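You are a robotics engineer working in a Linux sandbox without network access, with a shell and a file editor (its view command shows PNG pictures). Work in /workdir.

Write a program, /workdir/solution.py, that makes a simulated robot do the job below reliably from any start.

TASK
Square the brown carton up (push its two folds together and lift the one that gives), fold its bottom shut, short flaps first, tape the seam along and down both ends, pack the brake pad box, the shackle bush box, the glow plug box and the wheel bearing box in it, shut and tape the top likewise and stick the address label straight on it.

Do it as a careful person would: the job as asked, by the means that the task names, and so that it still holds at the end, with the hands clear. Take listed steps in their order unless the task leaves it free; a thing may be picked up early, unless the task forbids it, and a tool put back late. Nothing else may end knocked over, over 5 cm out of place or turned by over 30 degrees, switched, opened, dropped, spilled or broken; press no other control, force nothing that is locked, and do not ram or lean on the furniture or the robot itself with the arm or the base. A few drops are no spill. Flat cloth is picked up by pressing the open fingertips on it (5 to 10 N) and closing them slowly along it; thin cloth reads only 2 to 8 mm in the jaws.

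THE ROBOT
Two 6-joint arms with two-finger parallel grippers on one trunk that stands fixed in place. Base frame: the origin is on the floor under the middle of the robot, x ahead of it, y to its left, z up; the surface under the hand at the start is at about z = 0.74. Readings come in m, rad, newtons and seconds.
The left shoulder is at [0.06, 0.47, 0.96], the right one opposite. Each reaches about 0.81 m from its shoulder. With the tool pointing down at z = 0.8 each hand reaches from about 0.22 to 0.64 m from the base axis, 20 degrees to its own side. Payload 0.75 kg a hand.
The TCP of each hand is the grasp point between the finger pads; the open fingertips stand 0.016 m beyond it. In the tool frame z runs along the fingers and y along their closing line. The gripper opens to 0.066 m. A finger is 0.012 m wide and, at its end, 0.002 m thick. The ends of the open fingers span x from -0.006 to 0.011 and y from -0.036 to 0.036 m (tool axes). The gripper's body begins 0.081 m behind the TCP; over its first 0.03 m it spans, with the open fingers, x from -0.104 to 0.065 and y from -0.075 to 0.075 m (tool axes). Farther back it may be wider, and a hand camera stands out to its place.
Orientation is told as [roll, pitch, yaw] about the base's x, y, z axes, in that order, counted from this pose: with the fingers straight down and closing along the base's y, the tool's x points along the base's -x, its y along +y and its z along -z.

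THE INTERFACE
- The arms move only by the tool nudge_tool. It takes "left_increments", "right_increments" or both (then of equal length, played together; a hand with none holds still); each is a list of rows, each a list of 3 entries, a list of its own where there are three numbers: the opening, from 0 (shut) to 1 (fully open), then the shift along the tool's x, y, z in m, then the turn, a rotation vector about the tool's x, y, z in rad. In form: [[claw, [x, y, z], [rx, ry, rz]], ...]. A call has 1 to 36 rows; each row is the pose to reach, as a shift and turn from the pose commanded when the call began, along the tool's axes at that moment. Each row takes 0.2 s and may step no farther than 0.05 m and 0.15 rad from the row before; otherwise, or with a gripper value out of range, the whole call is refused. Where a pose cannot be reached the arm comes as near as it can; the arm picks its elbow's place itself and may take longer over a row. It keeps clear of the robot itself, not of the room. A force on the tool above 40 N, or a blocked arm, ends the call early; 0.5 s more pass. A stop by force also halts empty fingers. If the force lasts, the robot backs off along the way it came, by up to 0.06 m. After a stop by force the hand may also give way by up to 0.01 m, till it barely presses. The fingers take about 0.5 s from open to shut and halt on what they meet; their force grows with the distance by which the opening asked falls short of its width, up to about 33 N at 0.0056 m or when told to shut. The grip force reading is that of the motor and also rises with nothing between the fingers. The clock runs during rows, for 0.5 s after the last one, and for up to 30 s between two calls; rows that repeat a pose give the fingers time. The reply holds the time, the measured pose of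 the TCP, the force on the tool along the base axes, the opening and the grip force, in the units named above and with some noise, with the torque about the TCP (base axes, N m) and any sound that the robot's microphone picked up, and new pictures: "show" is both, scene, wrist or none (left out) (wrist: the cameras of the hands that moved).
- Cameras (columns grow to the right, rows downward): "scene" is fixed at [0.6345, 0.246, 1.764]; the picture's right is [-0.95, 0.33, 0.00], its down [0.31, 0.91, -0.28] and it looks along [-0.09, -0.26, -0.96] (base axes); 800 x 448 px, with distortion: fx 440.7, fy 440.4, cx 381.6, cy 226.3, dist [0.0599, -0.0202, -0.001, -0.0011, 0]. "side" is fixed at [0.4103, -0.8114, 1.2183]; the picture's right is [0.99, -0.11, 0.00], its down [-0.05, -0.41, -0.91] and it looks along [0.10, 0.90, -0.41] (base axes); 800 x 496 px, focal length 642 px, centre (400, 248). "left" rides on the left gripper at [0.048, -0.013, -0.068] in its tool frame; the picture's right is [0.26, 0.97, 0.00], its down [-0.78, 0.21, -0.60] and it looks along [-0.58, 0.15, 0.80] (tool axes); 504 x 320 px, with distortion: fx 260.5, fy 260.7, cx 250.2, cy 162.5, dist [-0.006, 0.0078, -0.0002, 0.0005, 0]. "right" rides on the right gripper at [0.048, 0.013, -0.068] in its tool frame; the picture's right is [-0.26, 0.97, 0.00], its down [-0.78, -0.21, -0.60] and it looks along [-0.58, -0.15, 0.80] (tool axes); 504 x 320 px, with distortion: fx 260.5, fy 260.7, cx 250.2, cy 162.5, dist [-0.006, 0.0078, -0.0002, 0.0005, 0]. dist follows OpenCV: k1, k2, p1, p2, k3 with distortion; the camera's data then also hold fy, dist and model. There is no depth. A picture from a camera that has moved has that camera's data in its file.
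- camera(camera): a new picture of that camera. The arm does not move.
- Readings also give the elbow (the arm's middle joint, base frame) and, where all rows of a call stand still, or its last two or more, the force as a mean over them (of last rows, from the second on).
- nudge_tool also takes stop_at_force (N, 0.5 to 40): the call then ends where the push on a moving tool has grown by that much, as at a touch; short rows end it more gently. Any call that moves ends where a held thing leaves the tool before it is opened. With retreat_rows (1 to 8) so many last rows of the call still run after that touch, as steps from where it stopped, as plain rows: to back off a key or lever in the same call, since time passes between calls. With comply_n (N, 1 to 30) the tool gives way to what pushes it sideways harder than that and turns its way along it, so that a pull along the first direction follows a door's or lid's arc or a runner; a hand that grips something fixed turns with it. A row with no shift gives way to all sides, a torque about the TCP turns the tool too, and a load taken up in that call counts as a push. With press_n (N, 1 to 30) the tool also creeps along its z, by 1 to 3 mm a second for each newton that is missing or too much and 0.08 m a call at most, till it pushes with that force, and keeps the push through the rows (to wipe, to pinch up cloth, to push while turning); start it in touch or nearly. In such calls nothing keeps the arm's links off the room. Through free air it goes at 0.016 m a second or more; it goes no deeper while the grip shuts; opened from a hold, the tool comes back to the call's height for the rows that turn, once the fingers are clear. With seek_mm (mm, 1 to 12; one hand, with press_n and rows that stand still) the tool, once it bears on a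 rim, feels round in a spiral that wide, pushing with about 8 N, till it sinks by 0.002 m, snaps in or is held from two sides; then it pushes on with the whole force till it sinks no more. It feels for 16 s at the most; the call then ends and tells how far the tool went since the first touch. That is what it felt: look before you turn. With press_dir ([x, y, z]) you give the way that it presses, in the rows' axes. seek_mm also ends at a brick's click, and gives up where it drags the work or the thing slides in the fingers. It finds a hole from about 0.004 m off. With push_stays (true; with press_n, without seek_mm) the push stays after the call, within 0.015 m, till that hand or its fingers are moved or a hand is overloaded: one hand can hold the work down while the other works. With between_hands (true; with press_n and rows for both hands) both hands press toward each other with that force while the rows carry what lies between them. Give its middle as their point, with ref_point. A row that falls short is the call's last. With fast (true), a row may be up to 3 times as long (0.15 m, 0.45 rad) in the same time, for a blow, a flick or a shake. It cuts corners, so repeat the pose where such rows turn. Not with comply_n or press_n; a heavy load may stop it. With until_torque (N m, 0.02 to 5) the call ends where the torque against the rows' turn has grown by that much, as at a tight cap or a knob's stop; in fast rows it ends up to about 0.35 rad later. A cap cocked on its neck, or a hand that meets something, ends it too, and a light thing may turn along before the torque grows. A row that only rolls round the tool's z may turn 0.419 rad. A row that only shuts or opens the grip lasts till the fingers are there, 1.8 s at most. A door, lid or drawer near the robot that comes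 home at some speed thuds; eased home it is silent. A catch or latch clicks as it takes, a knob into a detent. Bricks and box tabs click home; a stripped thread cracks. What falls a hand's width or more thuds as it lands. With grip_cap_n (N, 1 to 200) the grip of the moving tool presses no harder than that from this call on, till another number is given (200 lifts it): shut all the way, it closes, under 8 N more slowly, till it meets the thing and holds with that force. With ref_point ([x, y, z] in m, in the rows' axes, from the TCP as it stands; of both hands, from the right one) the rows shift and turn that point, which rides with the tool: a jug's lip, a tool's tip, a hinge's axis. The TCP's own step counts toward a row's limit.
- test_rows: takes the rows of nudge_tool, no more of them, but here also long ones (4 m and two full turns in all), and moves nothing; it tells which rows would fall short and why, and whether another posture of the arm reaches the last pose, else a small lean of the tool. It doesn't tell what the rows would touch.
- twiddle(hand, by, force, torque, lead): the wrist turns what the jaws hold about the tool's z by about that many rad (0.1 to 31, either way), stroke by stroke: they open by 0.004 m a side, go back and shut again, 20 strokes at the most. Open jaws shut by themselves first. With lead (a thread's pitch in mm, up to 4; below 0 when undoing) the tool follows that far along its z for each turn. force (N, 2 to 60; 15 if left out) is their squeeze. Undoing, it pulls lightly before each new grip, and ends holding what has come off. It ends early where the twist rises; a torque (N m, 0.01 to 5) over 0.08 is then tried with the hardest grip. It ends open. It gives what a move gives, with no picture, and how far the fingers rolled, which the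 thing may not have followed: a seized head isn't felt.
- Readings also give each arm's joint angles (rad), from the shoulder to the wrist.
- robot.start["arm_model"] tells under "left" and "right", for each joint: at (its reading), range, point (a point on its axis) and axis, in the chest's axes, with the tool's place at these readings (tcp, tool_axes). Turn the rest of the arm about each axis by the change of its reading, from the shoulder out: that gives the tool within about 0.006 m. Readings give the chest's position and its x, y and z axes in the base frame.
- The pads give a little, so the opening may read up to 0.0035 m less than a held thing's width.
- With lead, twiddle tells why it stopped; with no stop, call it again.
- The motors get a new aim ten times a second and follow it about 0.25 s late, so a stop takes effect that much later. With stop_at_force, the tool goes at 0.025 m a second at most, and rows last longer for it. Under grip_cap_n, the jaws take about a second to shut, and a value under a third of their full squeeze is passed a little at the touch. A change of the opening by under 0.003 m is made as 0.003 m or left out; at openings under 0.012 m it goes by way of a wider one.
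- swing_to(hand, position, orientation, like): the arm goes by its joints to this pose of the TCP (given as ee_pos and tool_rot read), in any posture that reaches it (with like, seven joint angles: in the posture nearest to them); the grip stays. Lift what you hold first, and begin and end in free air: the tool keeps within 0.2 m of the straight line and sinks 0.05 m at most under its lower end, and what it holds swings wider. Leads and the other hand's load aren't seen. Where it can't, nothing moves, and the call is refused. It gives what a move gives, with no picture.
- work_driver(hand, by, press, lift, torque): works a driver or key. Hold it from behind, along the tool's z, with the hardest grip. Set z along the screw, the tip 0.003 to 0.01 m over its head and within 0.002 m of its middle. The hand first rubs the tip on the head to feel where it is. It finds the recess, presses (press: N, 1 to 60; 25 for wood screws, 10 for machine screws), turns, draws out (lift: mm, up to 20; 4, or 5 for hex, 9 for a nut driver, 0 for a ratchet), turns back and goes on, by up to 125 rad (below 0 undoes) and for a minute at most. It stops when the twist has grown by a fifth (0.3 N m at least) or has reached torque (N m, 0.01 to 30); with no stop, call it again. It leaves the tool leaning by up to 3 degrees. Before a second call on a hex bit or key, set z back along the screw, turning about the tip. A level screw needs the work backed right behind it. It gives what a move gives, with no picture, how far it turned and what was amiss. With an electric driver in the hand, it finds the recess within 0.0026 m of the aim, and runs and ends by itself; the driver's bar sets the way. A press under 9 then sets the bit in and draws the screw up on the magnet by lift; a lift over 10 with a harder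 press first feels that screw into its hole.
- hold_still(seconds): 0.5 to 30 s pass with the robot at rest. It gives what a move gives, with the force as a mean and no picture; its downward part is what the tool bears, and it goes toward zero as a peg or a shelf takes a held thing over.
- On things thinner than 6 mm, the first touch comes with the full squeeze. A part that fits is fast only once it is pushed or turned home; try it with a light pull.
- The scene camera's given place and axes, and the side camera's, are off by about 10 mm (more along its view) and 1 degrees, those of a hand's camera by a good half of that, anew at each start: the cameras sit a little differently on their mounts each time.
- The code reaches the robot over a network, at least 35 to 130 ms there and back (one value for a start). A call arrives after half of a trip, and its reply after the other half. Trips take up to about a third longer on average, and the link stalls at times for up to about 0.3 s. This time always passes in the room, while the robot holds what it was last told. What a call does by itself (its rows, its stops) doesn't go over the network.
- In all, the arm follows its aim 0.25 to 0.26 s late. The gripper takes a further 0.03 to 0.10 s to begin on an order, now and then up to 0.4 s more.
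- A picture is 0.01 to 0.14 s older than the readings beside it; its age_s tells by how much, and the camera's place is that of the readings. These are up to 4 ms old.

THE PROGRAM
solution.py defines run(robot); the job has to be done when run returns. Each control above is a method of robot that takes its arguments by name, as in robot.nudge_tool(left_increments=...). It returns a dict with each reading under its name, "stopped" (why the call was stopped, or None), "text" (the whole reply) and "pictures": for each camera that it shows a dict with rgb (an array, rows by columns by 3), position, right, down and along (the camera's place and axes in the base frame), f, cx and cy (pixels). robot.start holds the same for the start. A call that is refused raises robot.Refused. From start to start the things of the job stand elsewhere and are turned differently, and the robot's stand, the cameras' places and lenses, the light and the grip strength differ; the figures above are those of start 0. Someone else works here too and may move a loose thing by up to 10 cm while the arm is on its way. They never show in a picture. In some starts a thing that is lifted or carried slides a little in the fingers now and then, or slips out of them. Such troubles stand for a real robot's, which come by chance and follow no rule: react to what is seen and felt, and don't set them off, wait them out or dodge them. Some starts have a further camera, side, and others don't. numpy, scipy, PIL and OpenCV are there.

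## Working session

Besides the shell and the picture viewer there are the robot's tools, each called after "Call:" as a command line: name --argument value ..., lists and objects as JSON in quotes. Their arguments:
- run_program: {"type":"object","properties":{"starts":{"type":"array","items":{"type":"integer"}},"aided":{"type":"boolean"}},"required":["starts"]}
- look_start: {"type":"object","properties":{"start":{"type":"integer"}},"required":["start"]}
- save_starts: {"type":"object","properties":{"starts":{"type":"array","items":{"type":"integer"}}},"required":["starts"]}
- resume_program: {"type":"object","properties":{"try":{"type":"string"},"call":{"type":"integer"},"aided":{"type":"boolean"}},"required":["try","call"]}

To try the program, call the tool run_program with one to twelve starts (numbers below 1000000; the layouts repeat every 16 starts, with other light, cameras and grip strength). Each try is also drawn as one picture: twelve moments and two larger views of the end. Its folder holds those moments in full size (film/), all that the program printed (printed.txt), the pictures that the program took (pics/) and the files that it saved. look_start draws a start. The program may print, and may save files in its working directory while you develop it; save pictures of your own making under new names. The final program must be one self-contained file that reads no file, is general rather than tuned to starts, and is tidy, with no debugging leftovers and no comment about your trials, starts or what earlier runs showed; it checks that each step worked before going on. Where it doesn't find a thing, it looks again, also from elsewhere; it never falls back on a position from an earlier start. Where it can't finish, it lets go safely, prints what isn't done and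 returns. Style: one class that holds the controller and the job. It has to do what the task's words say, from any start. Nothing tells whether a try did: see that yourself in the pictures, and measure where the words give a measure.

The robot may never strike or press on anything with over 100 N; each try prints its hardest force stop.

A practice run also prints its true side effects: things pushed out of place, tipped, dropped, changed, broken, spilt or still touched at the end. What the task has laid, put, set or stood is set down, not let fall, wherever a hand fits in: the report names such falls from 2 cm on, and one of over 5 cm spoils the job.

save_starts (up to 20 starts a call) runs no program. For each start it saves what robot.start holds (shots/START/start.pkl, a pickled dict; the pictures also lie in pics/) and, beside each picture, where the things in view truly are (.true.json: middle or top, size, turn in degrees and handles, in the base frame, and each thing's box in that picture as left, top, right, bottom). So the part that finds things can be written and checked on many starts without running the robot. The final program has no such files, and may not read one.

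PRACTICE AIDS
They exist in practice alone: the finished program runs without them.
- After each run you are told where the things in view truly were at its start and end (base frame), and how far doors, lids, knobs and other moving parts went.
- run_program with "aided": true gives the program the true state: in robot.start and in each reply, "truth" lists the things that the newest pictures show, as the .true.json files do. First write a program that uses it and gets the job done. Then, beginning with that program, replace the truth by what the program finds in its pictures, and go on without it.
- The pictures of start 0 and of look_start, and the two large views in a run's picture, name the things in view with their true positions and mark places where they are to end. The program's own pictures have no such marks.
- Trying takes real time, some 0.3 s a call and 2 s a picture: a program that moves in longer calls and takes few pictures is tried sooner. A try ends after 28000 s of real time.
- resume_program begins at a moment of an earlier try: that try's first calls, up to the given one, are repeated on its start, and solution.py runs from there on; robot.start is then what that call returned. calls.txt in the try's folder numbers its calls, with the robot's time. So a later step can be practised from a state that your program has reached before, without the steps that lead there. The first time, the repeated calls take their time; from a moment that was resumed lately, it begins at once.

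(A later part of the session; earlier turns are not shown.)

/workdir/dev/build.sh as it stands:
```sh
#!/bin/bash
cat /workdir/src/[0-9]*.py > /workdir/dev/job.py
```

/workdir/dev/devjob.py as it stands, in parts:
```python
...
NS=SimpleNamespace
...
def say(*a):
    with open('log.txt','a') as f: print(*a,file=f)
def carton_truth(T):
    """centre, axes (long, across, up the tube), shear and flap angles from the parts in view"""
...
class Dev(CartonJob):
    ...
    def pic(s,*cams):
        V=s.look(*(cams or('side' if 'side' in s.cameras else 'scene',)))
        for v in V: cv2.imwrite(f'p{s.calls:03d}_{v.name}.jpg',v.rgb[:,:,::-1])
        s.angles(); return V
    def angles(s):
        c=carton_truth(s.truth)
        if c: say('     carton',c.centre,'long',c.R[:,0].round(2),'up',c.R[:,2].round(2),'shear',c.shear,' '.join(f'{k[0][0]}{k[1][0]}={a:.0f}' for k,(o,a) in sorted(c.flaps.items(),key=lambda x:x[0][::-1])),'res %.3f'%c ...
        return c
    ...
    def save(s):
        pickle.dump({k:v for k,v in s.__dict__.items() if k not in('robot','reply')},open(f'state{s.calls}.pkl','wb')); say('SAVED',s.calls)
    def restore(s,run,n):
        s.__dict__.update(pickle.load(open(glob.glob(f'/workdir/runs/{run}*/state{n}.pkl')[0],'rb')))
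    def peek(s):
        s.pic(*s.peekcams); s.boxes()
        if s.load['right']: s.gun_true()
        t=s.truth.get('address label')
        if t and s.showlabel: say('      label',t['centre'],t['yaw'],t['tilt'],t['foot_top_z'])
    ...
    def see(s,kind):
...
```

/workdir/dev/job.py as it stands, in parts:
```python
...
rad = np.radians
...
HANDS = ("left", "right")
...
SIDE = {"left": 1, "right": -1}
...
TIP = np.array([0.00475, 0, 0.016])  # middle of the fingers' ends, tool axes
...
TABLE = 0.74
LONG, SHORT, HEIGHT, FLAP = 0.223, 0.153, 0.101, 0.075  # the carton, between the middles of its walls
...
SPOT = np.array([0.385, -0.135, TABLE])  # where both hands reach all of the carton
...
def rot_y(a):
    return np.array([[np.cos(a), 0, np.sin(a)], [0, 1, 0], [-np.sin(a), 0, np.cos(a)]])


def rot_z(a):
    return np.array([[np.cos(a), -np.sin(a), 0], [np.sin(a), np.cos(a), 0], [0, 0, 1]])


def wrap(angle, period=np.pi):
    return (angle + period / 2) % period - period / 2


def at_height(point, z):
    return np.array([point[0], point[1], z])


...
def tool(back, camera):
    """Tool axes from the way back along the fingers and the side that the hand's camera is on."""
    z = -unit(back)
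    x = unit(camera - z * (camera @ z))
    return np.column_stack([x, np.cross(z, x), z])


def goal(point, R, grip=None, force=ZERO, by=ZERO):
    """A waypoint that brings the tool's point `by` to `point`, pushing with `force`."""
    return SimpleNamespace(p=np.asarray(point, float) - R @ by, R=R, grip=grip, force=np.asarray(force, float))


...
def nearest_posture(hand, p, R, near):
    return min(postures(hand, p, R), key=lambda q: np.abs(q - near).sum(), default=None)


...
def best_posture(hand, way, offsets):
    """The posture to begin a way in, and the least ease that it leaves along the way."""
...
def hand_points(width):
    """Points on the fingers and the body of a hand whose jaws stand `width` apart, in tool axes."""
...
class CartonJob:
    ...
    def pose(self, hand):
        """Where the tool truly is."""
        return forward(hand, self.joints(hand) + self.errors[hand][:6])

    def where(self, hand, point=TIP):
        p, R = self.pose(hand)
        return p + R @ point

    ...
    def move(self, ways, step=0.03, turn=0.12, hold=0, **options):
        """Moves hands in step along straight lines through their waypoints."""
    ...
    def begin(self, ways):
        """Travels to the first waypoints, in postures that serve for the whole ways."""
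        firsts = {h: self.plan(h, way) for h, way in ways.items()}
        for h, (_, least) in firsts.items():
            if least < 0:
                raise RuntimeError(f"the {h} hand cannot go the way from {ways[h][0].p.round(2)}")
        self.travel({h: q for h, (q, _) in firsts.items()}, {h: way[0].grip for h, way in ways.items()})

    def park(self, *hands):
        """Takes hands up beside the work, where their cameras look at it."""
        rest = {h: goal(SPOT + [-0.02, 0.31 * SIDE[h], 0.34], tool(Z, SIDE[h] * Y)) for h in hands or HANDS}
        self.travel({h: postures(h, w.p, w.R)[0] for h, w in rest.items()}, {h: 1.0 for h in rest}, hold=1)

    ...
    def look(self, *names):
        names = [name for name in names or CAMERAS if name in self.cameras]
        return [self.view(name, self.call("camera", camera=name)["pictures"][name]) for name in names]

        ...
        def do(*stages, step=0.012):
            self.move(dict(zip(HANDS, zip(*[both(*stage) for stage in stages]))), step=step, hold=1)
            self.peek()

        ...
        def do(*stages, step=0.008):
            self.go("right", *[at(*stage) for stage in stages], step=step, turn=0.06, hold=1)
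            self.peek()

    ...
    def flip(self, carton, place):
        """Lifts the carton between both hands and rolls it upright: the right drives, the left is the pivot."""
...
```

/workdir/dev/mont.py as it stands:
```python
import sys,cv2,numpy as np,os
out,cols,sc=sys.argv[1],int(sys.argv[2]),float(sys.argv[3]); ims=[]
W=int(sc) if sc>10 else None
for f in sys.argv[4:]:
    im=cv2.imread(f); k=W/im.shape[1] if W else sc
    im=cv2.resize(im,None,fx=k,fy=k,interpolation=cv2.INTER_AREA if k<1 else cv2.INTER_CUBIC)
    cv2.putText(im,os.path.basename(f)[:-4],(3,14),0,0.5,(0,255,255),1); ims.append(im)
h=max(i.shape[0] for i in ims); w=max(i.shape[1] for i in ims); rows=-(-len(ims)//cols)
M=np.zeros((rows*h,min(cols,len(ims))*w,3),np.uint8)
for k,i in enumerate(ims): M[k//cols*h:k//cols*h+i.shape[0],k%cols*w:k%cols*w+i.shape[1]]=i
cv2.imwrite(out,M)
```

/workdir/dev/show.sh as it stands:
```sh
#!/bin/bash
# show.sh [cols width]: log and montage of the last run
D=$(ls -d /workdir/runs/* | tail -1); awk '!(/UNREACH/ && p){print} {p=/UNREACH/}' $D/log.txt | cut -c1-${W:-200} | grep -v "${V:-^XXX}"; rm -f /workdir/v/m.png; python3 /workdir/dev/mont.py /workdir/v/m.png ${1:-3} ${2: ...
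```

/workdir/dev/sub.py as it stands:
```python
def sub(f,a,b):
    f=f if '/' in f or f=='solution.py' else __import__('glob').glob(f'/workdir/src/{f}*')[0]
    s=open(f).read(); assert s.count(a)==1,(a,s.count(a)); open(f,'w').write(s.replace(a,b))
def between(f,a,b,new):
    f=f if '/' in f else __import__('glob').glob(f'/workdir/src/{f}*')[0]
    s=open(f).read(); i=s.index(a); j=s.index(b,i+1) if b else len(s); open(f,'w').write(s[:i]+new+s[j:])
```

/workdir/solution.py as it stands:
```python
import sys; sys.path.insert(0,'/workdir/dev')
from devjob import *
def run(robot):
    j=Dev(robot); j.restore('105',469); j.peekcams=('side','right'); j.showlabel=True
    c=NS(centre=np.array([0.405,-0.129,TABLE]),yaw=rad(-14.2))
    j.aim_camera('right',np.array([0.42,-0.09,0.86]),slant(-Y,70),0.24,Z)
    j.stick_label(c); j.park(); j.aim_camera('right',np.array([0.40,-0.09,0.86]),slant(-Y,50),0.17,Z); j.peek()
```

View /workdir/v/m.png

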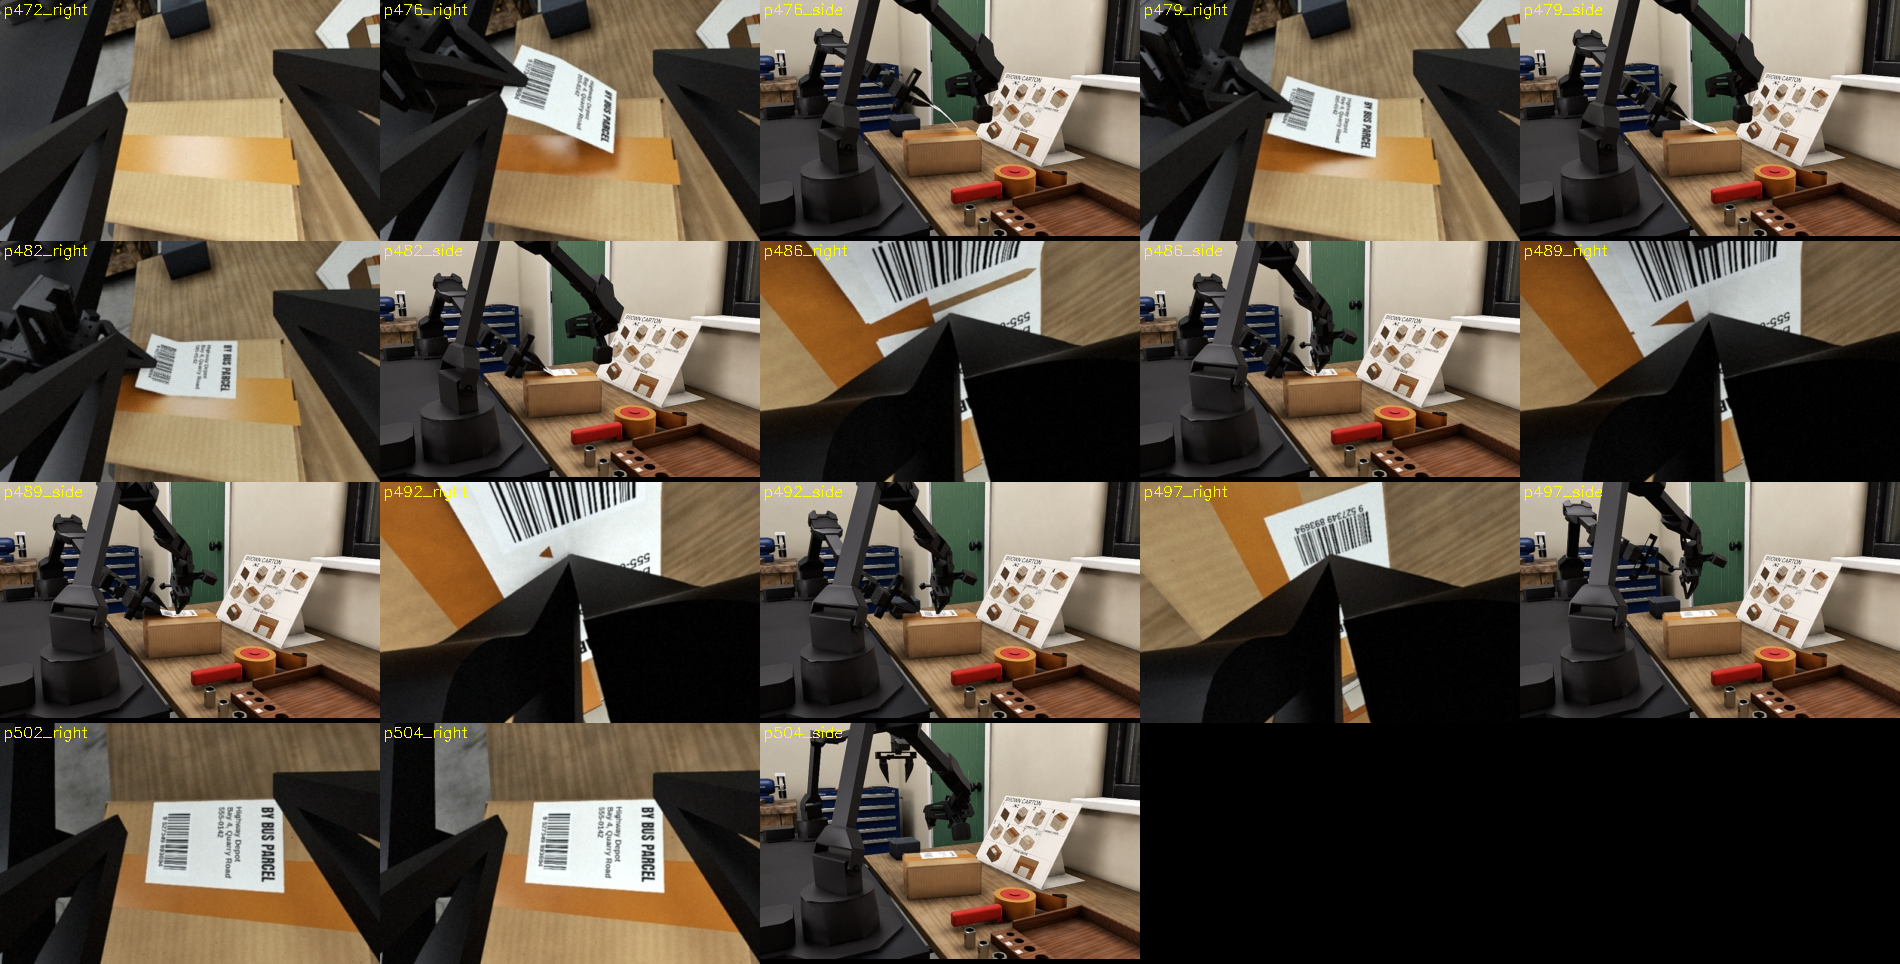

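```bash
cd /workdir; cat runs/094_start12/solution.py; cat runs/094_start12/log.txt | cut -c1-200 | head -40; cat > dev/t.py <<'E'
import sys; sys.path.insert(0,'/workdir/dev')
from devjob import *
def both(centre, height, yaw, roll, lean, gap=0.0, push=17):
    h='right'
    out, up = SIDE[h] * rot_z(yaw) @ Y, rot_z(yaw) @ rot_y(rad(roll)) @ Z
    point = at_height(centre, height) + out * (SHORT / 2 + 0.0015 + gap + TIP[0] * abs(np.sin(rad(lean))))
    return goal(point, tool(out * np.cos(rad(lean)) + up * np.sin(rad(lean)), up), 1,-push * out, TIP)
c=SPOT; place=np.array([0.385,-0.1,TABLE])
for sgn in (1,-1):
  for t0,t1 in ((15,-15),(25,-20)):
    way=[both(c,0.953,rad(-15),0,t0+10,0.06),both(c,0.853,rad(-15),0,t0,0.03),both(c,0.853,rad(-15),0,t0),both(place,0.92,0,0,t0)]+[both(place,0.92,0,sgn*a,t0+(t1-t0)*a/180) for a in (30,60,90,120,150,180)]+[both(place,0.803,0,sgn*180,t1),both(place,0.95,0,sgn*180,t1-10,0.06)]
    q,e=best_posture('right',way,np.zeros(6)); print(sgn,t0,t1,q,e)
    if q is not None and e>0:
        for w in way: q=nearest_posture('right',w.p,w.R,q); H=w.p+hand_points(0.066)@w.R.T; print('   ',q,H[:,2].min().round(3),H[H[:,2].argmin()])
E
python3 dev/t.py
```

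```text
import sys; sys.path.insert(0,'/workdir/dev')
from devjob import *
def run(robot):
    j=Dev(robot); j.restore('089',193); c=NS(centre=np.array([0.387,-0.140,TABLE]),yaw=rad(-13.3)); e,n,_=rot_z(c.yaw).T
    j.flip(c,np.array([0.385,-0.10,TABLE]))
    j.park(); c=j.see('upright'); j.save()
    j.spread(c); j.park(); c=j.see('upright'); j.save()
196 t366 flip l:[0.424,0.007,0.966] e[1,-4,4] F[-7,4,-2] o0.000 r:[0.35,-0.289,0.961] e[-2,0,-3] F[1,0,0] o0.066
197 t367 flip l:[0.409,-0.044,0.867] e[-1,0,5] F[-6,6,1] o0.000 r:[0.365,-0.235,0.861] e[0,0,0] F[-3,-2,3] o0.066
198 t369 flip l:[0.411,-0.048,0.862] e[2,-1,0] F[-3,28,1] o0.000 r:[0.367,-0.233,0.861] e[2,-2,-1] F[-9,-22,4] o0.066
199 t372 flip l:[0.388,-0.006,0.927] e[3,-1,-2] F[8,10,-3] o0.000 r:[0.387,-0.195,0.927] e[2,-1,0] F[-4,-18,2] o0.066
     carton [ 0.387 -0.102  0.929] long [1. 0. 0.] up [ 0.   -0.07 -1.  ] shear 87.4 bb=90 fb=90 lb=90 rb=90 bt=1 ft=0 res 0.001
202 t384 flip l:[0.383,-0.008,0.928] e[-2,-3,-1] F[4,15,-2] o0.000 r:[0.387,-0.199,0.922] e[2,-2,-1] F[7,-19,-2] o0.066
     carton [ 0.372 -0.105  0.888] long [-0.88  0.02  0.47] up [0.47 0.03 0.88] shear 87.4 bb=90 fb=90 lb=90 rb=90 bt=1 ft=0 rt=-0 res 0.001
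204 t387 flip l:[0.384,-0.008,0.855] e[-1,-4,1] F[1,15,2] o0.000 r:[0.387,-0.2,0.849] e[2,-3,-2] F[-3,-20,1] o0.066
     carton [ 0.395 -0.104  0.797] long [-1.    0.01  0.  ] up [ 0.   -0.01  1.  ] shear 87.4 bb=90 fb=90 lb=90 rb=90 bt=1 ft=0 lt=-0 rt=-0 res 0.001
206 t389 flip l:[0.385,-0.008,0.85] e[0,-4,8] F[-3,27,13] o0.000 r:[0.388,-0.199,0.845] e[3,-2,6] F[-8,-32,17] o0.066
     carton [ 0.396 -0.104  0.792] long [-1.    0.01 -0.  ] up [-0.  0.  1.] shear 87.4 bb=90 fb=90 lb=90 rb=90 bt=1 ft=0 lt=-0 rt=-0 res 0.001
208 t391 flip l:[0.386,0.052,0.96] e[1,-4,1] F[0,0,-3] o0.000 r:[0.387,-0.258,0.955] e[2,-1,-1] F[-1,0,-4] o0.066
211 t402 park l:[0.365,0.173,1.082] e[0,-2,2] F[2,-2,-2] o0.066 r:[0.365,-0.445,1.083] e[0,0,3] F[1,0,-3] o0.066
     carton [ 0.394 -0.103  0.793] long [-1. -0. -0.] up [-0. -0.  1.] shear 87.4 bt=1 ft=0 lt=-0 rt=-0 res 0.001
SAVED 215
217 t411 spread l:[0.397,-0.046,0.966] e[2,-3,2] F[-6,8,-2] o0.000 r:[0.397,-0.162,0.966] e[3,2,2] F[-1,-1,1] o0.000
218 t412 spread l:[0.398,-0.048,0.91] e[3,-5,3] F[2,-2,4] o0.000 r:[0.395,-0.162,0.912] e[0,2,4] F[1,1,5] o0.000
219 t417 spread l:[0.393,0.036,0.847] e[-1,-4,0] F[0,-1,6] o0.000 r:[0.393,-0.243,0.845] e[-2,4,-2] F[0,2,6] o0.000
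     carton [ 0.39  -0.104  0.792] long [-1.   -0.01  0.  ] up [0. 0. 1.] shear 87.4 bb=90 fb=90 rb=90 bt=-104 ft=-105 lt=-0 rt=-0 res 0.001
221 t419 spread l:[0.394,0.029,0.97] e[0,-3,2] F[1,-1,-2] o0.000 r:[0.395,-0.238,0.969] e[1,0,1] F[0,0,-3] o0.000
223 t428 park l:[0.364,0.173,1.083] e[-1,-2,3] F[0,-1,-2] o0.066 r:[0.366,-0.445,1.081] e[1,0,1] F[0,1,-4] o0.066
     carton [ 0.394 -0.104  0.793] long [-1.   -0.01  0.  ] up [ 0. -0.  1.] shear 87.4 bt=-54 ft=-55 rt=-0 res 0.001
SAVED 227
1 15 -15 [ 0.038 -0.073  2.485 -1.665 -1.055 -2.321] 0.08854733290256744
    [ 0.038 -0.073  2.485 -1.665 -1.055 -2.321] 0.885 [ 0.293 -0.399  0.885]
    [ 0.111  0.475  2.488 -1.249 -1.248 -2.965] 0.762 [ 0.304 -0.356  0.762]
    [ 0.22   0.485  2.443 -1.15  -1.216 -2.94 ] 0.762 [ 0.312 -0.327  0.762]
    [ 0.245  0.37   2.167 -1.522 -1.217 -2.513] 0.829 [ 0.364 -0.304  0.829]
    [ 0.224  0.466  2.106 -1.538 -1.37  -2.035] 0.822 [ 0.353 -0.295  0.822]
    [ 0.223  0.522  2.119 -1.463 -1.462 -1.594] 0.846 [ 0.394 -0.261  0.846]
    [ 0.234  0.518  2.181 -1.359 -1.471 -1.138] 0.845 [ 0.37  -0.304  0.845]
    [ 0.248  0.456  2.244 -1.295 -1.395 -0.624] 0.829 [ 0.392 -0.28   0.829]
    [ 0.256  0.375  2.249 -1.343 -1.271 -0.021] 0.846 [ 0.341 -0.285  0.846]
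    [ 0.252  0.345  2.163 -1.527 -1.212  0.66 ] 0.887 [ 0.46  -0.289  0.887]
    [ 0.252  0.711  2.111 -1.415 -1.244  0.328] 0.77 [ 0.46  -0.289  0.77 ]
    [ 0.112  0.153  2.156 -1.836 -1.203  0.907] 0.936 [ 0.46  -0.353  0.936]
1 25 -20 [ 0.106 -0.153  2.421 -1.887 -0.934 -2.047] 0.25620853352101536
    [ 0.106 -0.153  2.421 -1.887 -0.934 -2.047] 0.911 [ 0.29  -0.409  0.911]
    [ 0.154  0.329  2.492 -1.319 -1.028 -2.798] 0.785 [ 0.3   -0.37   0.785]
    [ 0.259  0.348  2.443 -1.231 -0.986 -2.776] 0.785 [ 0.308 -0.341  0.785]
    [ 0.277  0.277  2.143 -1.677 -1.069 -2.331] 0.852 [ 0.364 -0.319  0.852]
    [ 0.231  0.429  2.046 -1.679 -1.319 -1.907] 0.836 [ 0.361 -0.308  0.836]
    [ 0.217  0.522  2.056 -1.562 -1.462 -1.522] 0.849 [ 0.4   -0.264  0.849]
    [ 0.227  0.532  2.145 -1.407 -1.489 -1.113] 0.845 [ 0.376 -0.305  0.845]
    [ 0.248  0.456  2.244 -1.295 -1.395 -0.624] 0.829 [ 0.392 -0.28   0.829]
    [ 0.266  0.342  2.264 -1.34  -1.218 -0.004] 0.85 [ 0.339 -0.287  0.85 ]
    [ 0.268  0.298  2.151 -1.6   -1.135  0.747] 0.897 [ 0.46  -0.291  0.897]
    [ 0.268  0.654  2.123 -1.449 -1.15   0.386] 0.78 [ 0.46  -0.291  0.78 ]
    [ 0.138  0.118  2.133 -1.921 -1.151  1.002] 0.946 [ 0.352 -0.243  0.946]
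-1 15 -15 [ 0.038 -0.073  2.485  1.476  1.055  0.821] 0.23995426557786503
    [ 0.038 -0.073  2.485  1.476  1.055  0.821] 0.885 [ 0.293 -0.399  0.885]
    [0.111 0.475 2.488 1.893 1.248 0.176] 0.762 [ 0.304 -0.356  0.762]
    [0.22  0.485 2.443 1.991 1.216 0.201] 0.762 [ 0.312 -0.327  0.762]
    [0.245 0.37  2.167 1.619 1.217 0.629] 0.829 [ 0.364 -0.304  0.829]
    [ 0.247  0.408  2.232  1.795  1.279 -0.037] 0.822 [ 0.417 -0.295  0.822]
    [ 0.239  0.484  2.212  1.838  1.397 -0.619] 0.846 [ 0.376 -0.261  0.846]
    [ 0.227  0.532  2.144  1.775  1.469 -1.116] 0.845 [ 0.4   -0.304  0.845]
    [ 0.22   0.522  2.087  1.673  1.46  -1.563] 0.829 [ 0.378 -0.28   0.829]
    [ 0.226  0.452  2.087  1.598  1.368 -2.001] 0.846 [ 0.429 -0.285  0.846]
    [ 0.252  0.345  2.163  1.614  1.212 -2.482] 0.887 [ 0.46  -0.289  0.887]
    [ 0.252  0.711  2.111  1.727  1.244 -2.814] 0.77 [ 0.46  -0.289  0.77 ]
    [ 0.112  0.153  2.156  1.306  1.203 -2.234] 0.936 [ 0.46  -0.353  0.936]
-1 25 -20 [ 0.106 -0.153  2.421  1.255  0.934  1.095] 0.29823985316153
    [ 0.106 -0.153  2.421  1.255  0.934  1.095] 0.911 [ 0.29  -0.409  0.911]
    [0.154 0.329 2.492 1.823 1.028 0.344] 0.785 [ 0.3   -0.37   0.785]
    [0.259 0.348 2.443 1.91  0.986 0.366] 0.785 [ 0.308 -0.341  0.785]
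    [0.277 0.277 2.143 1.465 1.069 0.81 ] 0.852 [ 0.364 -0.319  0.852]
    [0.276 0.31  2.278 1.803 1.122 0.014] 0.836 [ 0.409 -0.308  0.836]
    [ 0.257  0.428  2.274  1.909  1.321 -0.64 ] 0.849 [ 0.37  -0.264  0.849]
    [ 0.233  0.518  2.181  1.822  1.453 -1.142] 0.845 [ 0.394 -0.305  0.845]
    [ 0.22   0.522  2.087  1.673  1.46  -1.563] 0.829 [ 0.378 -0.28   0.829]
    [ 0.228  0.44   2.067  1.552  1.35  -1.959] 0.85 [ 0.431 -0.287  0.85 ]
    [ 0.268  0.298  2.151  1.541  1.135 -2.395] 0.897 [ 0.46  -0.291  0.897]
    [ 0.268  0.654  2.123  1.692  1.15  -2.756] 0.78 [ 0.46  -0.291  0.78 ]
    [ 0.138  0.118  2.133  1.22   1.151 -2.139] 0.946 [ 0.352 -0.243  0.946]
```

```bash
cd /workdir; python3 - <<'E'
import sys; sys.path.insert(0,'dev')
from sub import *
between('66','        reach = [both(c, 0.953','    def spread','''        reach = [both(c, 0.953, yaw, 0, 38, 0.05, 0), both(c, 0.853, yaw, 0, 32, 0.025, 0), both(c, 0.853, yaw, 0, 30, 0.004, 0)]
        lift = [both(c, 0.873, yaw, 0, 30), both(place, 0.92, 0, 0, 22)]
        roll = [both(place, 0.92, 0, -angle, lean) for angle, lean in ((60, 10), (120, -5), (180, -18))]
        lower = [both(place, height, 0, -180, -20) for height in (0.84, 0.825, 0.815, 0.807, 0.799)]
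        self.begin(dict(zip(HANDS, zip(*reach, *lift, *roll, *lower))))
        do(reach)
        do([both(c, 0.853, yaw, 0, 30)], step=0.005, hold=2)
        do(lift, step=0.012, turn=0.03)
        self.peek()
        for r in roll:
            do([r], turn=0.06)
            self.peek()
        for stage in lower:
            do([stage], step=0.007, turn=0.015)
            self.peek()
            if min(self.pose(h)[0][2] - self.aim[h].p[2] for h in HANDS) > 0.003:
                break
        height = self.where("left")[2]
        do([both(place, height, 0, -180, -20, 0.004, 0), both(place, height + 0.005, 0, -180, -22, 0.02, 0),
            both(place, 0.95, 0, -180, -30, 0.05, 0)])

''')
E
cat > solution.py <<'E'
import sys; sys.path.insert(0,'/workdir/dev')
from devjob import *
def run(robot):
    j=Dev(robot); j.restore('089',193); c=NS(centre=np.array([0.391,-0.140,TABLE]),yaw=rad(-13.3)); j.peekcams=('side',)
    j.flip(c,np.array([0.385,-0.10,TABLE]))
    j.park(); c=j.see('upright'); j.save()
E
bash dev/build.sh; python3 dev/dry.py
```

```text
dry ok 37
```

Call:
resume_program --try "106_start12" --call 193 --aided true

```text
start 12: the program ran to its end; ended at 395 s after 21 calls; force stops 0; side effects: none; picture: runs/107_start12/film.png
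truly, at the start (base frame, m): brown carton middle [0.455, -0.025, 0.742], turned -90.0 degrees; brake pad box middle [0.33, 0.177, 0.759], turned -94.0 degrees; brown carton inside top [0.41, -0.025, 0.818], turned -90.0 degrees; shackle bush box middle [0.678, 0.224, 0.76], turned 68.0 degrees; glow plug box middle [0.415, 0.177, 0.752], turned -91.0 degrees; wheel bearing box middle [0.542, 0.268, 0.751], turned 94.0 degrees; address label middle [0.39, 0.317, 0.815], turned -90.0 degrees; brown carton front bottom flap middle [0.366, -0.025, 0.742], turned to 0.0 degrees (shut 90.0, open 0.0); brown carton left bottom flap middle [0.37, 0.01, 0.748], turned to 0.0 degrees (shut 90.0, open 0.0); brown carton back bottom flap middle [0.366, -0.175, 0.751], turned to 0.0 degrees (shut 90.0, open 0.0); brown carton left wall middle [0.455, 0.01, 0.748], turned to 2.0 degrees (shut 90.0, open 0.0); brown carton back wall middle [0.455, -0.175, 0.751], turned to 178.0 degrees (shut 90.0, open 0.0); brown carton right bottom flap middle [0.37, -0.21, 0.744], turned to -0.0 degrees (shut 90.0, open 0.0); brown carton right wall middle [0.455, -0.21, 0.744], turned to 2.0 degrees (shut 90.0, open 0.0); brown carton left top flap middle [0.54, 0.01, 0.748], turned to 0.0 degrees (shut 90.0, open 0.0); brown carton front top flap middle [0.544, -0.025, 0.742], turned to 0.0 degrees (shut 90.0, open 0.0)
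truly, at the end (base frame, m): brown carton middle [0.374, -0.134, 0.866], turned -2.0 degrees; brake pad box middle [0.33, 0.177, 0.759], turned -94.0 degrees; brown carton inside top [0.377, -0.058, 0.911], turned -2.0 degrees; shackle bush box middle [0.678, 0.224, 0.76], turned 68.0 degrees; glow plug box middle [0.415, 0.177, 0.752], turned -91.0 degrees; wheel bearing box middle [0.542, 0.268, 0.751], turned 94.0 degrees; address label middle [0.39, 0.317, 0.815], turned -90.0 degrees; brown carton back bottom flap middle [0.385, -0.019, 0.917], turned to 90.3 degrees (shut 90.0, open 0.0); brown carton back wall middle [0.387, 0.019, 0.866], turned to 92.6 degrees (shut 90.0, open 0.0); brown carton left bottom flap middle [0.307, -0.056, 0.913], turned to 90.2 degrees (shut 90.0, open 0.0); brown carton right bottom flap middle [0.454, -0.059, 0.913], turned to 90.0 degrees (shut 90.0, open 0.0); brown carton front bottom flap middle [0.376, -0.096, 0.917], turned to 90.2 degrees (shut 90.0, open 0.0); brown carton left wall middle [0.269, -0.053, 0.866], turned to 87.4 degrees (shut 90.0, open 0.0); seventeen millimetre socket middle [0.317, -0.479, 0.76], turned -90.0 degrees; fifteen millimetre socket middle [0.317, -0.535, 0.76], turned -90.0 degrees; red tape gun middle [0.463, -0.385, 0.769], turned 0.0 degrees
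truly, parts that move: brown carton front bottom flap turns from 90 (shut) to 0 (open) degrees: 0 at the start, -1.5 to 90.3 on the way, 90.2 at the end; brown carton left bottom flap turns from 90 (shut) to 0 (open) degrees: 0 at the start, 0 to 159.7 on the way, 90.2 at the end; brown carton back bottom flap turns from 90 (shut) to 0 (open) degrees: 0 at the start, -2.1 to 90.3 on the way, 90.3 at the end; brown carton left wall turns from 90 (shut) to 0 (open) degrees: 2 at the start, 2 to 130.4 on the way, 87.4 at the end; brown carton back wall turns from 90 (shut) to 0 (open) degrees: 178 at the start, 49.6 to 178 on the way, 92.6 at the end; brown carton right bottom flap turns from 90 (shut) to 0 (open) degrees: -0 at the start, -0 to 163.4 on the way, 90 at the end; brown carton right wall turns from 90 (shut) to 0 (open) degrees: 2 at the start, 2 to 130.4 on the way, 87.4 at the end; brown carton left top flap turns from 90 (shut) to 0 (open) degrees: 0 at the start, 0 to 0 on the way, 0 at the end
```

```bash
cd /workdir; W=170 bash dev/show.sh 4 450
```

```text
195 t362 flip l:[0.426,-0.002,0.966] e[2,-3,3] F[-6,5,-1] o0.000 r:[0.357,-0.283,0.958] e[0,0,-1] F[1,-1,1] o0.066
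196 t364 flip l:[0.414,-0.043,0.867] e[0,0,5] F[-4,5,1] o0.000 r:[0.369,-0.238,0.857] e[1,0,0] F[-4,-1,2] o0.066
197 t366 flip l:[0.415,-0.049,0.862] e[2,-2,0] F[-4,27,1] o0.000 r:[0.372,-0.236,0.855] e[3,-2,-2] F[-8,-22,3] o0.066
198 t369 flip l:[0.389,-0.005,0.93] e[4,-1,0] F[6,11,-2] o0.000 r:[0.387,-0.197,0.922] e[2,-1,0] F[-4,-19,2] o0.066
     carton [ 0.383 -0.103  0.877] long [ 1.    0.   -0.07] up [-0.07 -0.03 -1.  ] shear 87.4 bb=90 fb=90 lb=90 rb=90 bt=1 ft=0 res 0.001
      brake [0.33, 0.177, 0.759] -94 t0 shack [0.678, 0.224, 0.76] 68 t0 glow  [0.415, 0.177, 0.752] -91 t0 wheel [0.542, 0.268, 0.751] 94 t0
200 t373 flip l:[0.346,-0.036,0.937] e[-39,-31,8] F[1,0,-2] o0.000 r:[0.364,-0.172,0.92] e[-22,23,1] F[-2,0,3] o0.066
     carton [ 0.373 -0.08   0.866] long [ 1.   -0.03  0.  ] up [ 0.  0. -1.] shear 87.4 bb=90 fb=90 lb=90 rb=90 bt=2 ft=0 res 0.001
      brake [0.33, 0.177, 0.759] -94 t0 shack [0.678, 0.224, 0.76] 68 t0 glow  [0.415, 0.177, 0.752] -91 t0 wheel [0.542, 0.268, 0.751] 94 t0
202 t377 flip l:[0.347,-0.036,0.939] e[-38,-31,9] F[0,0,-1] o0.000 r:[0.372,-0.169,0.924] e[-18,25,1] F[-4,-1,2] o0.066
     carton [ 0.378 -0.074  0.866] long [1. 0. 0.] up [ 0. -0. -1.] shear 87.4 bb=90 fb=90 lb=90 rb=90 bt=2 ft=0 res 0.001
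      brake [0.33, 0.177, 0.759] -94 t0 shack [0.678, 0.224, 0.76] 68 t0 glow  [0.415, 0.177, 0.752] -91 t0 wheel [0.542, 0.268, 0.751] 94 t0
204 t382 flip l:[0.347,-0.036,0.94] e[-38,-32,11] F[0,0,-2] o0.000 r:[0.366,-0.169,0.932] e[-19,24,3] F[4,1,-3] o0.066
     carton [ 0.378 -0.074  0.866] long [1. 0. 0.] up [ 0. -0. -1.] shear 87.4 bb=90 fb=90 lb=90 rb=90 bt=2 ft=0 res 0.001
      brake [0.33, 0.177, 0.759] -94 t0 shack [0.678, 0.224, 0.76] 68 t0 glow  [0.415, 0.177, 0.752] -91 t0 wheel [0.542, 0.268, 0.751] 94 t0
206 t385 flip l:[0.362,-0.056,0.931] e[-23,-52,82] F[-2,3,32] o0.000 r:[0.369,-0.169,0.854] e[-16,24,4] F[-3,-2,2] o0.066
     carton [ 0.378 -0.074  0.866] long [1.   0.01 0.  ] up [ 0. -0. -1.] shear 87.4 bb=90 fb=90 lb=90 rb=90 ft=-0 lt=0 res 0.001
      brake [0.33, 0.177, 0.759] -94 t0 shack [0.678, 0.224, 0.76] 68 t0 glow  [0.415, 0.177, 0.752] -91 t0 wheel [0.542, 0.268, 0.751] 94 t0
208 t387 flip l:[0.383,0.041,0.959] e[-2,-4,0] F[5,-5,0] o0.000 r:[0.386,-0.243,0.961] e[1,-1,-2] F[-1,0,-3] o0.066
210 t395 park l:[0.366,0.172,1.081] e[1,-3,1] F[0,0,-3] o0.066 r:[0.363,-0.446,1.079] e[-2,-1,-1] F[0,-1,-3] o0.066
     carton [ 0.38  -0.057  0.866] long [ 1.   -0.04  0.  ] up [ 0.  0. -1.] shear 87.4 bb=90 fb=90 lb=90 rb=90 res 0.001
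SAVED 214
```

View /workdir/v/m.png

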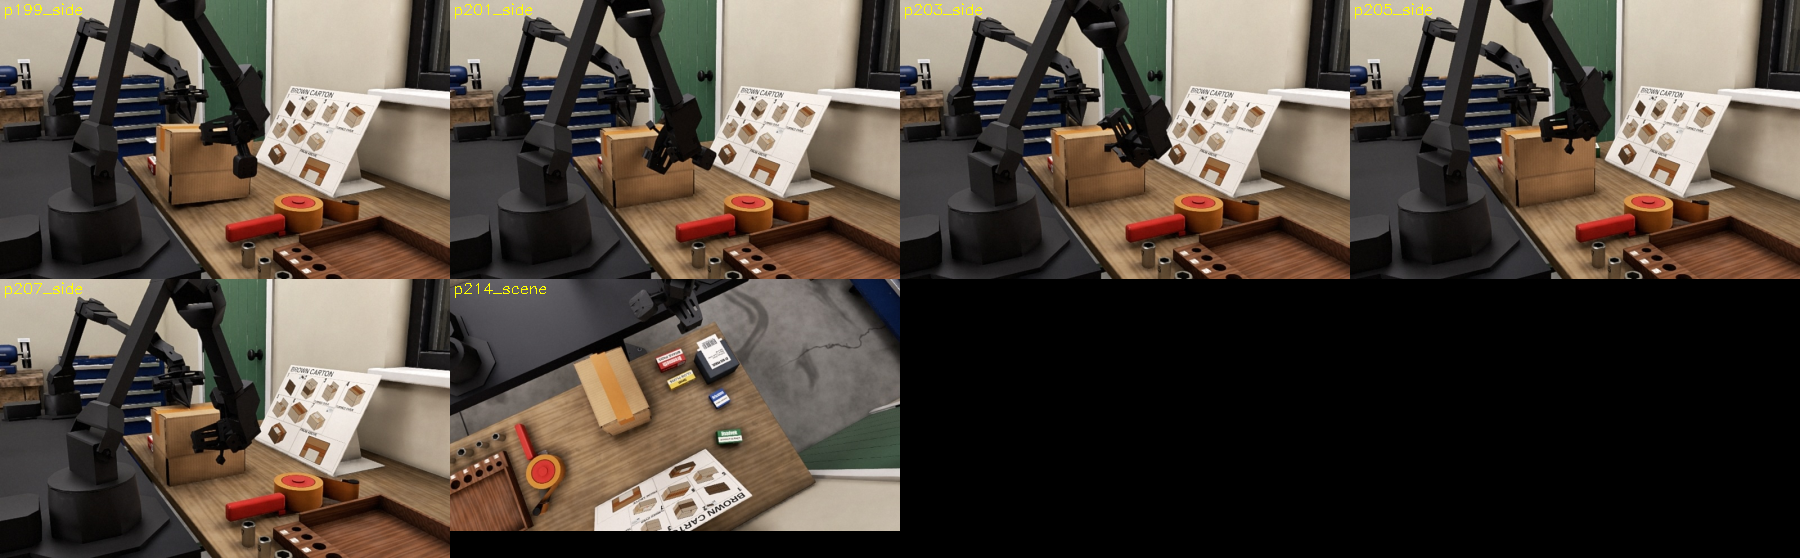

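```bash
cd /workdir; cat > solution.py <<'E'
import sys; sys.path.insert(0,'/workdir/dev')
from devjob import *
def run(robot):
    j=Dev(robot); j.restore('089',193); j.quiet=True; c=NS(centre=np.array([0.391,-0.140,TABLE]),yaw=rad(-13.3))
    def both(height,spec,gap=0.,push=17):
        poses=[]
        for h,(lean,cam) in zip(HANDS,spec):
            out=SIDE[h]*rot_z(c.yaw)@Y
            point=at_height(c.centre,height)+out*(SHORT/2+0.0015+gap+TIP[0]*abs(np.sin(rad(lean))))
            poses.append(goal(point,tool(out*np.cos(rad(lean))+Z*np.sin(rad(lean)),cam*Z),float(h=='right'),-push*out,TIP))
        return poses
    def do(st,**k): j.move(dict(zip(HANDS,zip(*st))),**k)
    for spec in (((50,-1),(30,1)),((35,-1),(30,1)),((50,1),(15,1)),((50,-1),(15,1)),((50,1),(30,-1)),((50,-1),(20,-1))):
        way=[both(0.96,spec,0.04,0),both(0.87,spec,0.02,0),both(0.87,spec,0.004,0)]
        j.begin(dict(zip(HANDS,zip(*way)))); do(way); do([both(0.87,spec)],step=0.005,hold=2)
        do([both(0.89,spec)],step=0.008,hold=8); say(spec,[j.where(h).round(3) for h in HANDS]); j.pic('side')
        do([both(0.872,spec)],step=0.008); do([both(0.87,spec,0.004,0),both(0.87,spec,0.02,0),both(0.96,spec,0.04,0)])
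        t=j.angles() if 0 else None
        j.look('side'); t=carton_truth(j.truth)
        if t: c=NS(centre=t.centre+0.004*X,yaw=wrap(np.arctan2(t.R[1,0],t.R[0,0])))
E
python3 dev/dry.py
```

```text
dry ok 100
```

Call:
resume_program --try "107_start12" --call 193 --aided true

```text
start 12: the program ran to its end; ended at 461 s after 53 calls; force stops 0; side effects: none; picture: runs/108_start12/film.png
truly, at the start (base frame, m): brown carton middle [0.455, -0.025, 0.742], turned -90.0 degrees; brake pad box middle [0.33, 0.177, 0.759], turned -94.0 degrees; brown carton inside top [0.41, -0.025, 0.818], turned -90.0 degrees; shackle bush box middle [0.678, 0.224, 0.76], turned 68.0 degrees; glow plug box middle [0.415, 0.177, 0.752], turned -91.0 degrees; wheel bearing box middle [0.542, 0.268, 0.751], turned 94.0 degrees; address label middle [0.39, 0.317, 0.815], turned -90.0 degrees; brown carton front bottom flap middle [0.366, -0.025, 0.742], turned to 0.0 degrees (shut 90.0, open 0.0); brown carton left bottom flap middle [0.37, 0.01, 0.748], turned to 0.0 degrees (shut 90.0, open 0.0); brown carton back bottom flap middle [0.366, -0.175, 0.751], turned to 0.0 degrees (shut 90.0, open 0.0); brown carton left wall middle [0.455, 0.01, 0.748], turned to 2.0 degrees (shut 90.0, open 0.0); brown carton back wall middle [0.455, -0.175, 0.751], turned to 178.0 degrees (shut 90.0, open 0.0); brown carton right bottom flap middle [0.37, -0.21, 0.744], turned to -0.0 degrees (shut 90.0, open 0.0); brown carton right wall middle [0.455, -0.21, 0.744], turned to 2.0 degrees (shut 90.0, open 0.0); brown carton left top flap middle [0.54, 0.01, 0.748], turned to 0.0 degrees (shut 90.0, open 0.0); brown carton front top flap middle [0.544, -0.025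, 0.742], turned to 0.0 degrees (shut 90.0, open 0.0)
truly, at the end (base frame, m): brown carton middle [0.37, -0.228, 0.866], turned -10.0 degrees; brake pad box middle [0.33, 0.177, 0.759], turned -94.0 degrees; brown carton inside top [0.383, -0.153, 0.911], turned -10.0 degrees; shackle bush box middle [0.678, 0.224, 0.76], turned 68.0 degrees; glow plug box middle [0.415, 0.177, 0.752], turned -91.0 degrees; wheel bearing box middle [0.542, 0.268, 0.751], turned 94.0 degrees; address label middle [0.39, 0.317, 0.815], turned -90.0 degrees; brown carton back bottom flap middle [0.396, -0.116, 0.917], turned to 90.0 degrees (shut 90.0, open 0.0); brown carton front bottom flap middle [0.376, -0.191, 0.917], turned to 90.1 degrees (shut 90.0, open 0.0); brown carton back wall middle [0.403, -0.078, 0.866], turned to 92.6 degrees (shut 90.0, open 0.0); brown carton right bottom flap middle [0.459, -0.165, 0.913], turned to 89.8 degrees (shut 90.0, open 0.0); brown carton left bottom flap middle [0.314, -0.142, 0.913], turned to 89.8 degrees (shut 90.0, open 0.0); brown carton front top flap middle [0.37, -0.228, 0.778], turned to 0.4 degrees (shut 90.0, open 0.0); brown carton right wall middle [0.497, -0.173, 0.866], turned to 87.4 degrees (shut 90.0, open 0.0); brown carton left wall middle [0.276, -0.133, 0.866], turned to 87.4 degrees (shut 90.0, open 0.0); brown carton back top flap middle [0.403, -0.079, 0.778], turned to 0.4 degrees (shut 90.0, open 0.0)
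truly, parts that move: brown carton front bottom flap turns from 90 (shut) to 0 (open) degrees: 0 at the start, 0 to 90.2 on the way, 90.1 at the end; brown carton left bottom flap turns from 90 (shut) to 0 (open) degrees: 0 at the start, 0 to 90 on the way, 89.8 at the end; brown carton back bottom flap turns from 90 (shut) to 0 (open) degrees: 0 at the start, 0 to 90.3 on the way, 90 at the end; brown carton left wall turns from 90 (shut) to 0 (open) degrees: 2 at the start, 2 to 87.4 on the way, 87.4 at the end; brown carton back wall turns from 90 (shut) to 0 (open) degrees: 178 at the start, 92.6 to 178 on the way, 92.6 at the end; brown carton right bottom flap turns from 90 (shut) to 0 (open) degrees: -0 at the start, -0 to 90 on the way, 89.8 at the end; brown carton right wall turns from 90 (shut) to 0 (open) degrees: 2 at the start, 2 to 87.4 on the way, 87.4 at the end; brown carton left top flap turns from 90 (shut) to 0 (open) degrees: 0 at the start, 0 to 0 on the way, 0 at the end
```

```bash
cd /workdir; W=170 bash dev/show.sh 3 500
```

```text
((50, -1), (30, 1)) [array([ 0.414, -0.06 ,  0.891]), array([ 0.374, -0.22 ,  0.887])]
     carton [ 0.387 -0.142  0.866] long [ 0.97 -0.23  0.  ] up [ 0. -0. -1.] shear 87.4 bb=90 fb=90 lb=90 rb=90 bt=1 ft=0 res 0.001
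((35, -1), (30, 1)) [array([ 0.412, -0.065,  0.891]), array([ 0.375, -0.224,  0.89 ])]
     carton [ 0.386 -0.146  0.866] long [ 0.97 -0.23  0.  ] up [ 0.  0. -1.] shear 87.4 bb=90 fb=90 lb=90 rb=90 bt=1 ft=0 res 0.001
((50, 1), (15, 1)) [array([ 0.409, -0.068,  0.887]), array([ 0.374, -0.225,  0.889])]
     carton [ 0.387 -0.149  0.883] long [ 0.98 -0.21 -0.  ] up [-0.01 -0.05 -1.  ] shear 87.4 bb=90 fb=90 lb=90 rb=90 bt=1 ft=0 res 0.001
((50, -1), (15, 1)) [array([ 0.408, -0.067,  0.886]), array([ 0.374, -0.227,  0.888])]
     carton [ 0.387 -0.151  0.882] long [ 0.98 -0.2  -0.  ] up [-0.01 -0.03 -1.  ] shear 87.4 bb=90 fb=90 lb=90 rb=90 bt=1 ft=0 res 0.001
((50, 1), (30, -1)) [array([ 0.409, -0.071,  0.89 ]), array([ 0.376, -0.232,  0.888])]
     carton [ 0.385 -0.151  0.866] long [ 0.98 -0.2   0.  ] up [ 0. -0. -1.] shear 87.4 bb=90 fb=90 lb=90 rb=90 bt=1 ft=0 res 0.001
((50, -1), (20, -1)) [array([ 0.411, -0.072,  0.888]), array([ 0.378, -0.233,  0.889])]
     carton [ 0.385 -0.154  0.867] long [ 0.98 -0.19 -0.  ] up [-0.   -0.01 -1.  ] shear 87.4 bb=90 fb=90 lb=90 rb=90 bt=0 ft=0 res 0.001
```

```bash
cd /workdir; python3 - <<'E'
import sys; sys.path.insert(0,'dev')
from sub import *
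between('66','        reach = [both(c, 0.953','    def spread','''        reach = [both(c, 0.953, yaw, 0, 35, 0.05, 0), both(c, 0.856, yaw, 0, 30, 0.02, 0), both(c, 0.856, yaw, 0, 11, 0.005, 0)]
        lift = [both(c, 0.876, yaw, 0, 11), both(place, 0.93, 0, 0, 5)]
        roll = [both(place, 0.93, 0, -angle, lean) for angle, lean in ((60, 0), (120, 0), (180, -5))]
        lower = [both(place, height, 0, -180, -11) for height in (0.83, 0.818, 0.810, 0.803, 0.796)]
        self.begin(dict(zip(HANDS, zip(*reach, *lift, *roll, *lower))))
        do(reach)
        do([both(c, 0.856, yaw, 0, 11)], step=0.005, hold=2)
        do(lift, step=0.012, turn=0.03)
        self.peek()
        for r in roll:
            do([r], turn=0.06)
            self.peek()
        for stage in lower:
            do([stage], step=0.007, turn=0.015)
            self.peek()
            if min(self.pose(h)[0][2] - self.aim[h].p[2] for h in HANDS) > 0.003:
                break
        height = self.where("right")[2]
        do([both(place, height, 0, -180, -11, 0.004, 0), both(place, height + 0.01, 0, -180, -25, 0.02, 0),
            both(place, 0.95, 0, -180, -30, 0.05, 0)])

''')
E
cat > solution.py <<'E'
import sys; sys.path.insert(0,'/workdir/dev')
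from devjob import *
def run(robot):
    j=Dev(robot); j.restore('089',193); c=NS(centre=np.array([0.391,-0.140,TABLE]),yaw=rad(-13.3)); j.peekcams=('side',)
    j.flip(c,np.array([0.385,-0.10,TABLE]))
    j.park(); c=j.see('upright'); j.save()
E
bash dev/build.sh; python3 dev/dry.py
```

```text
dry ok 39
```

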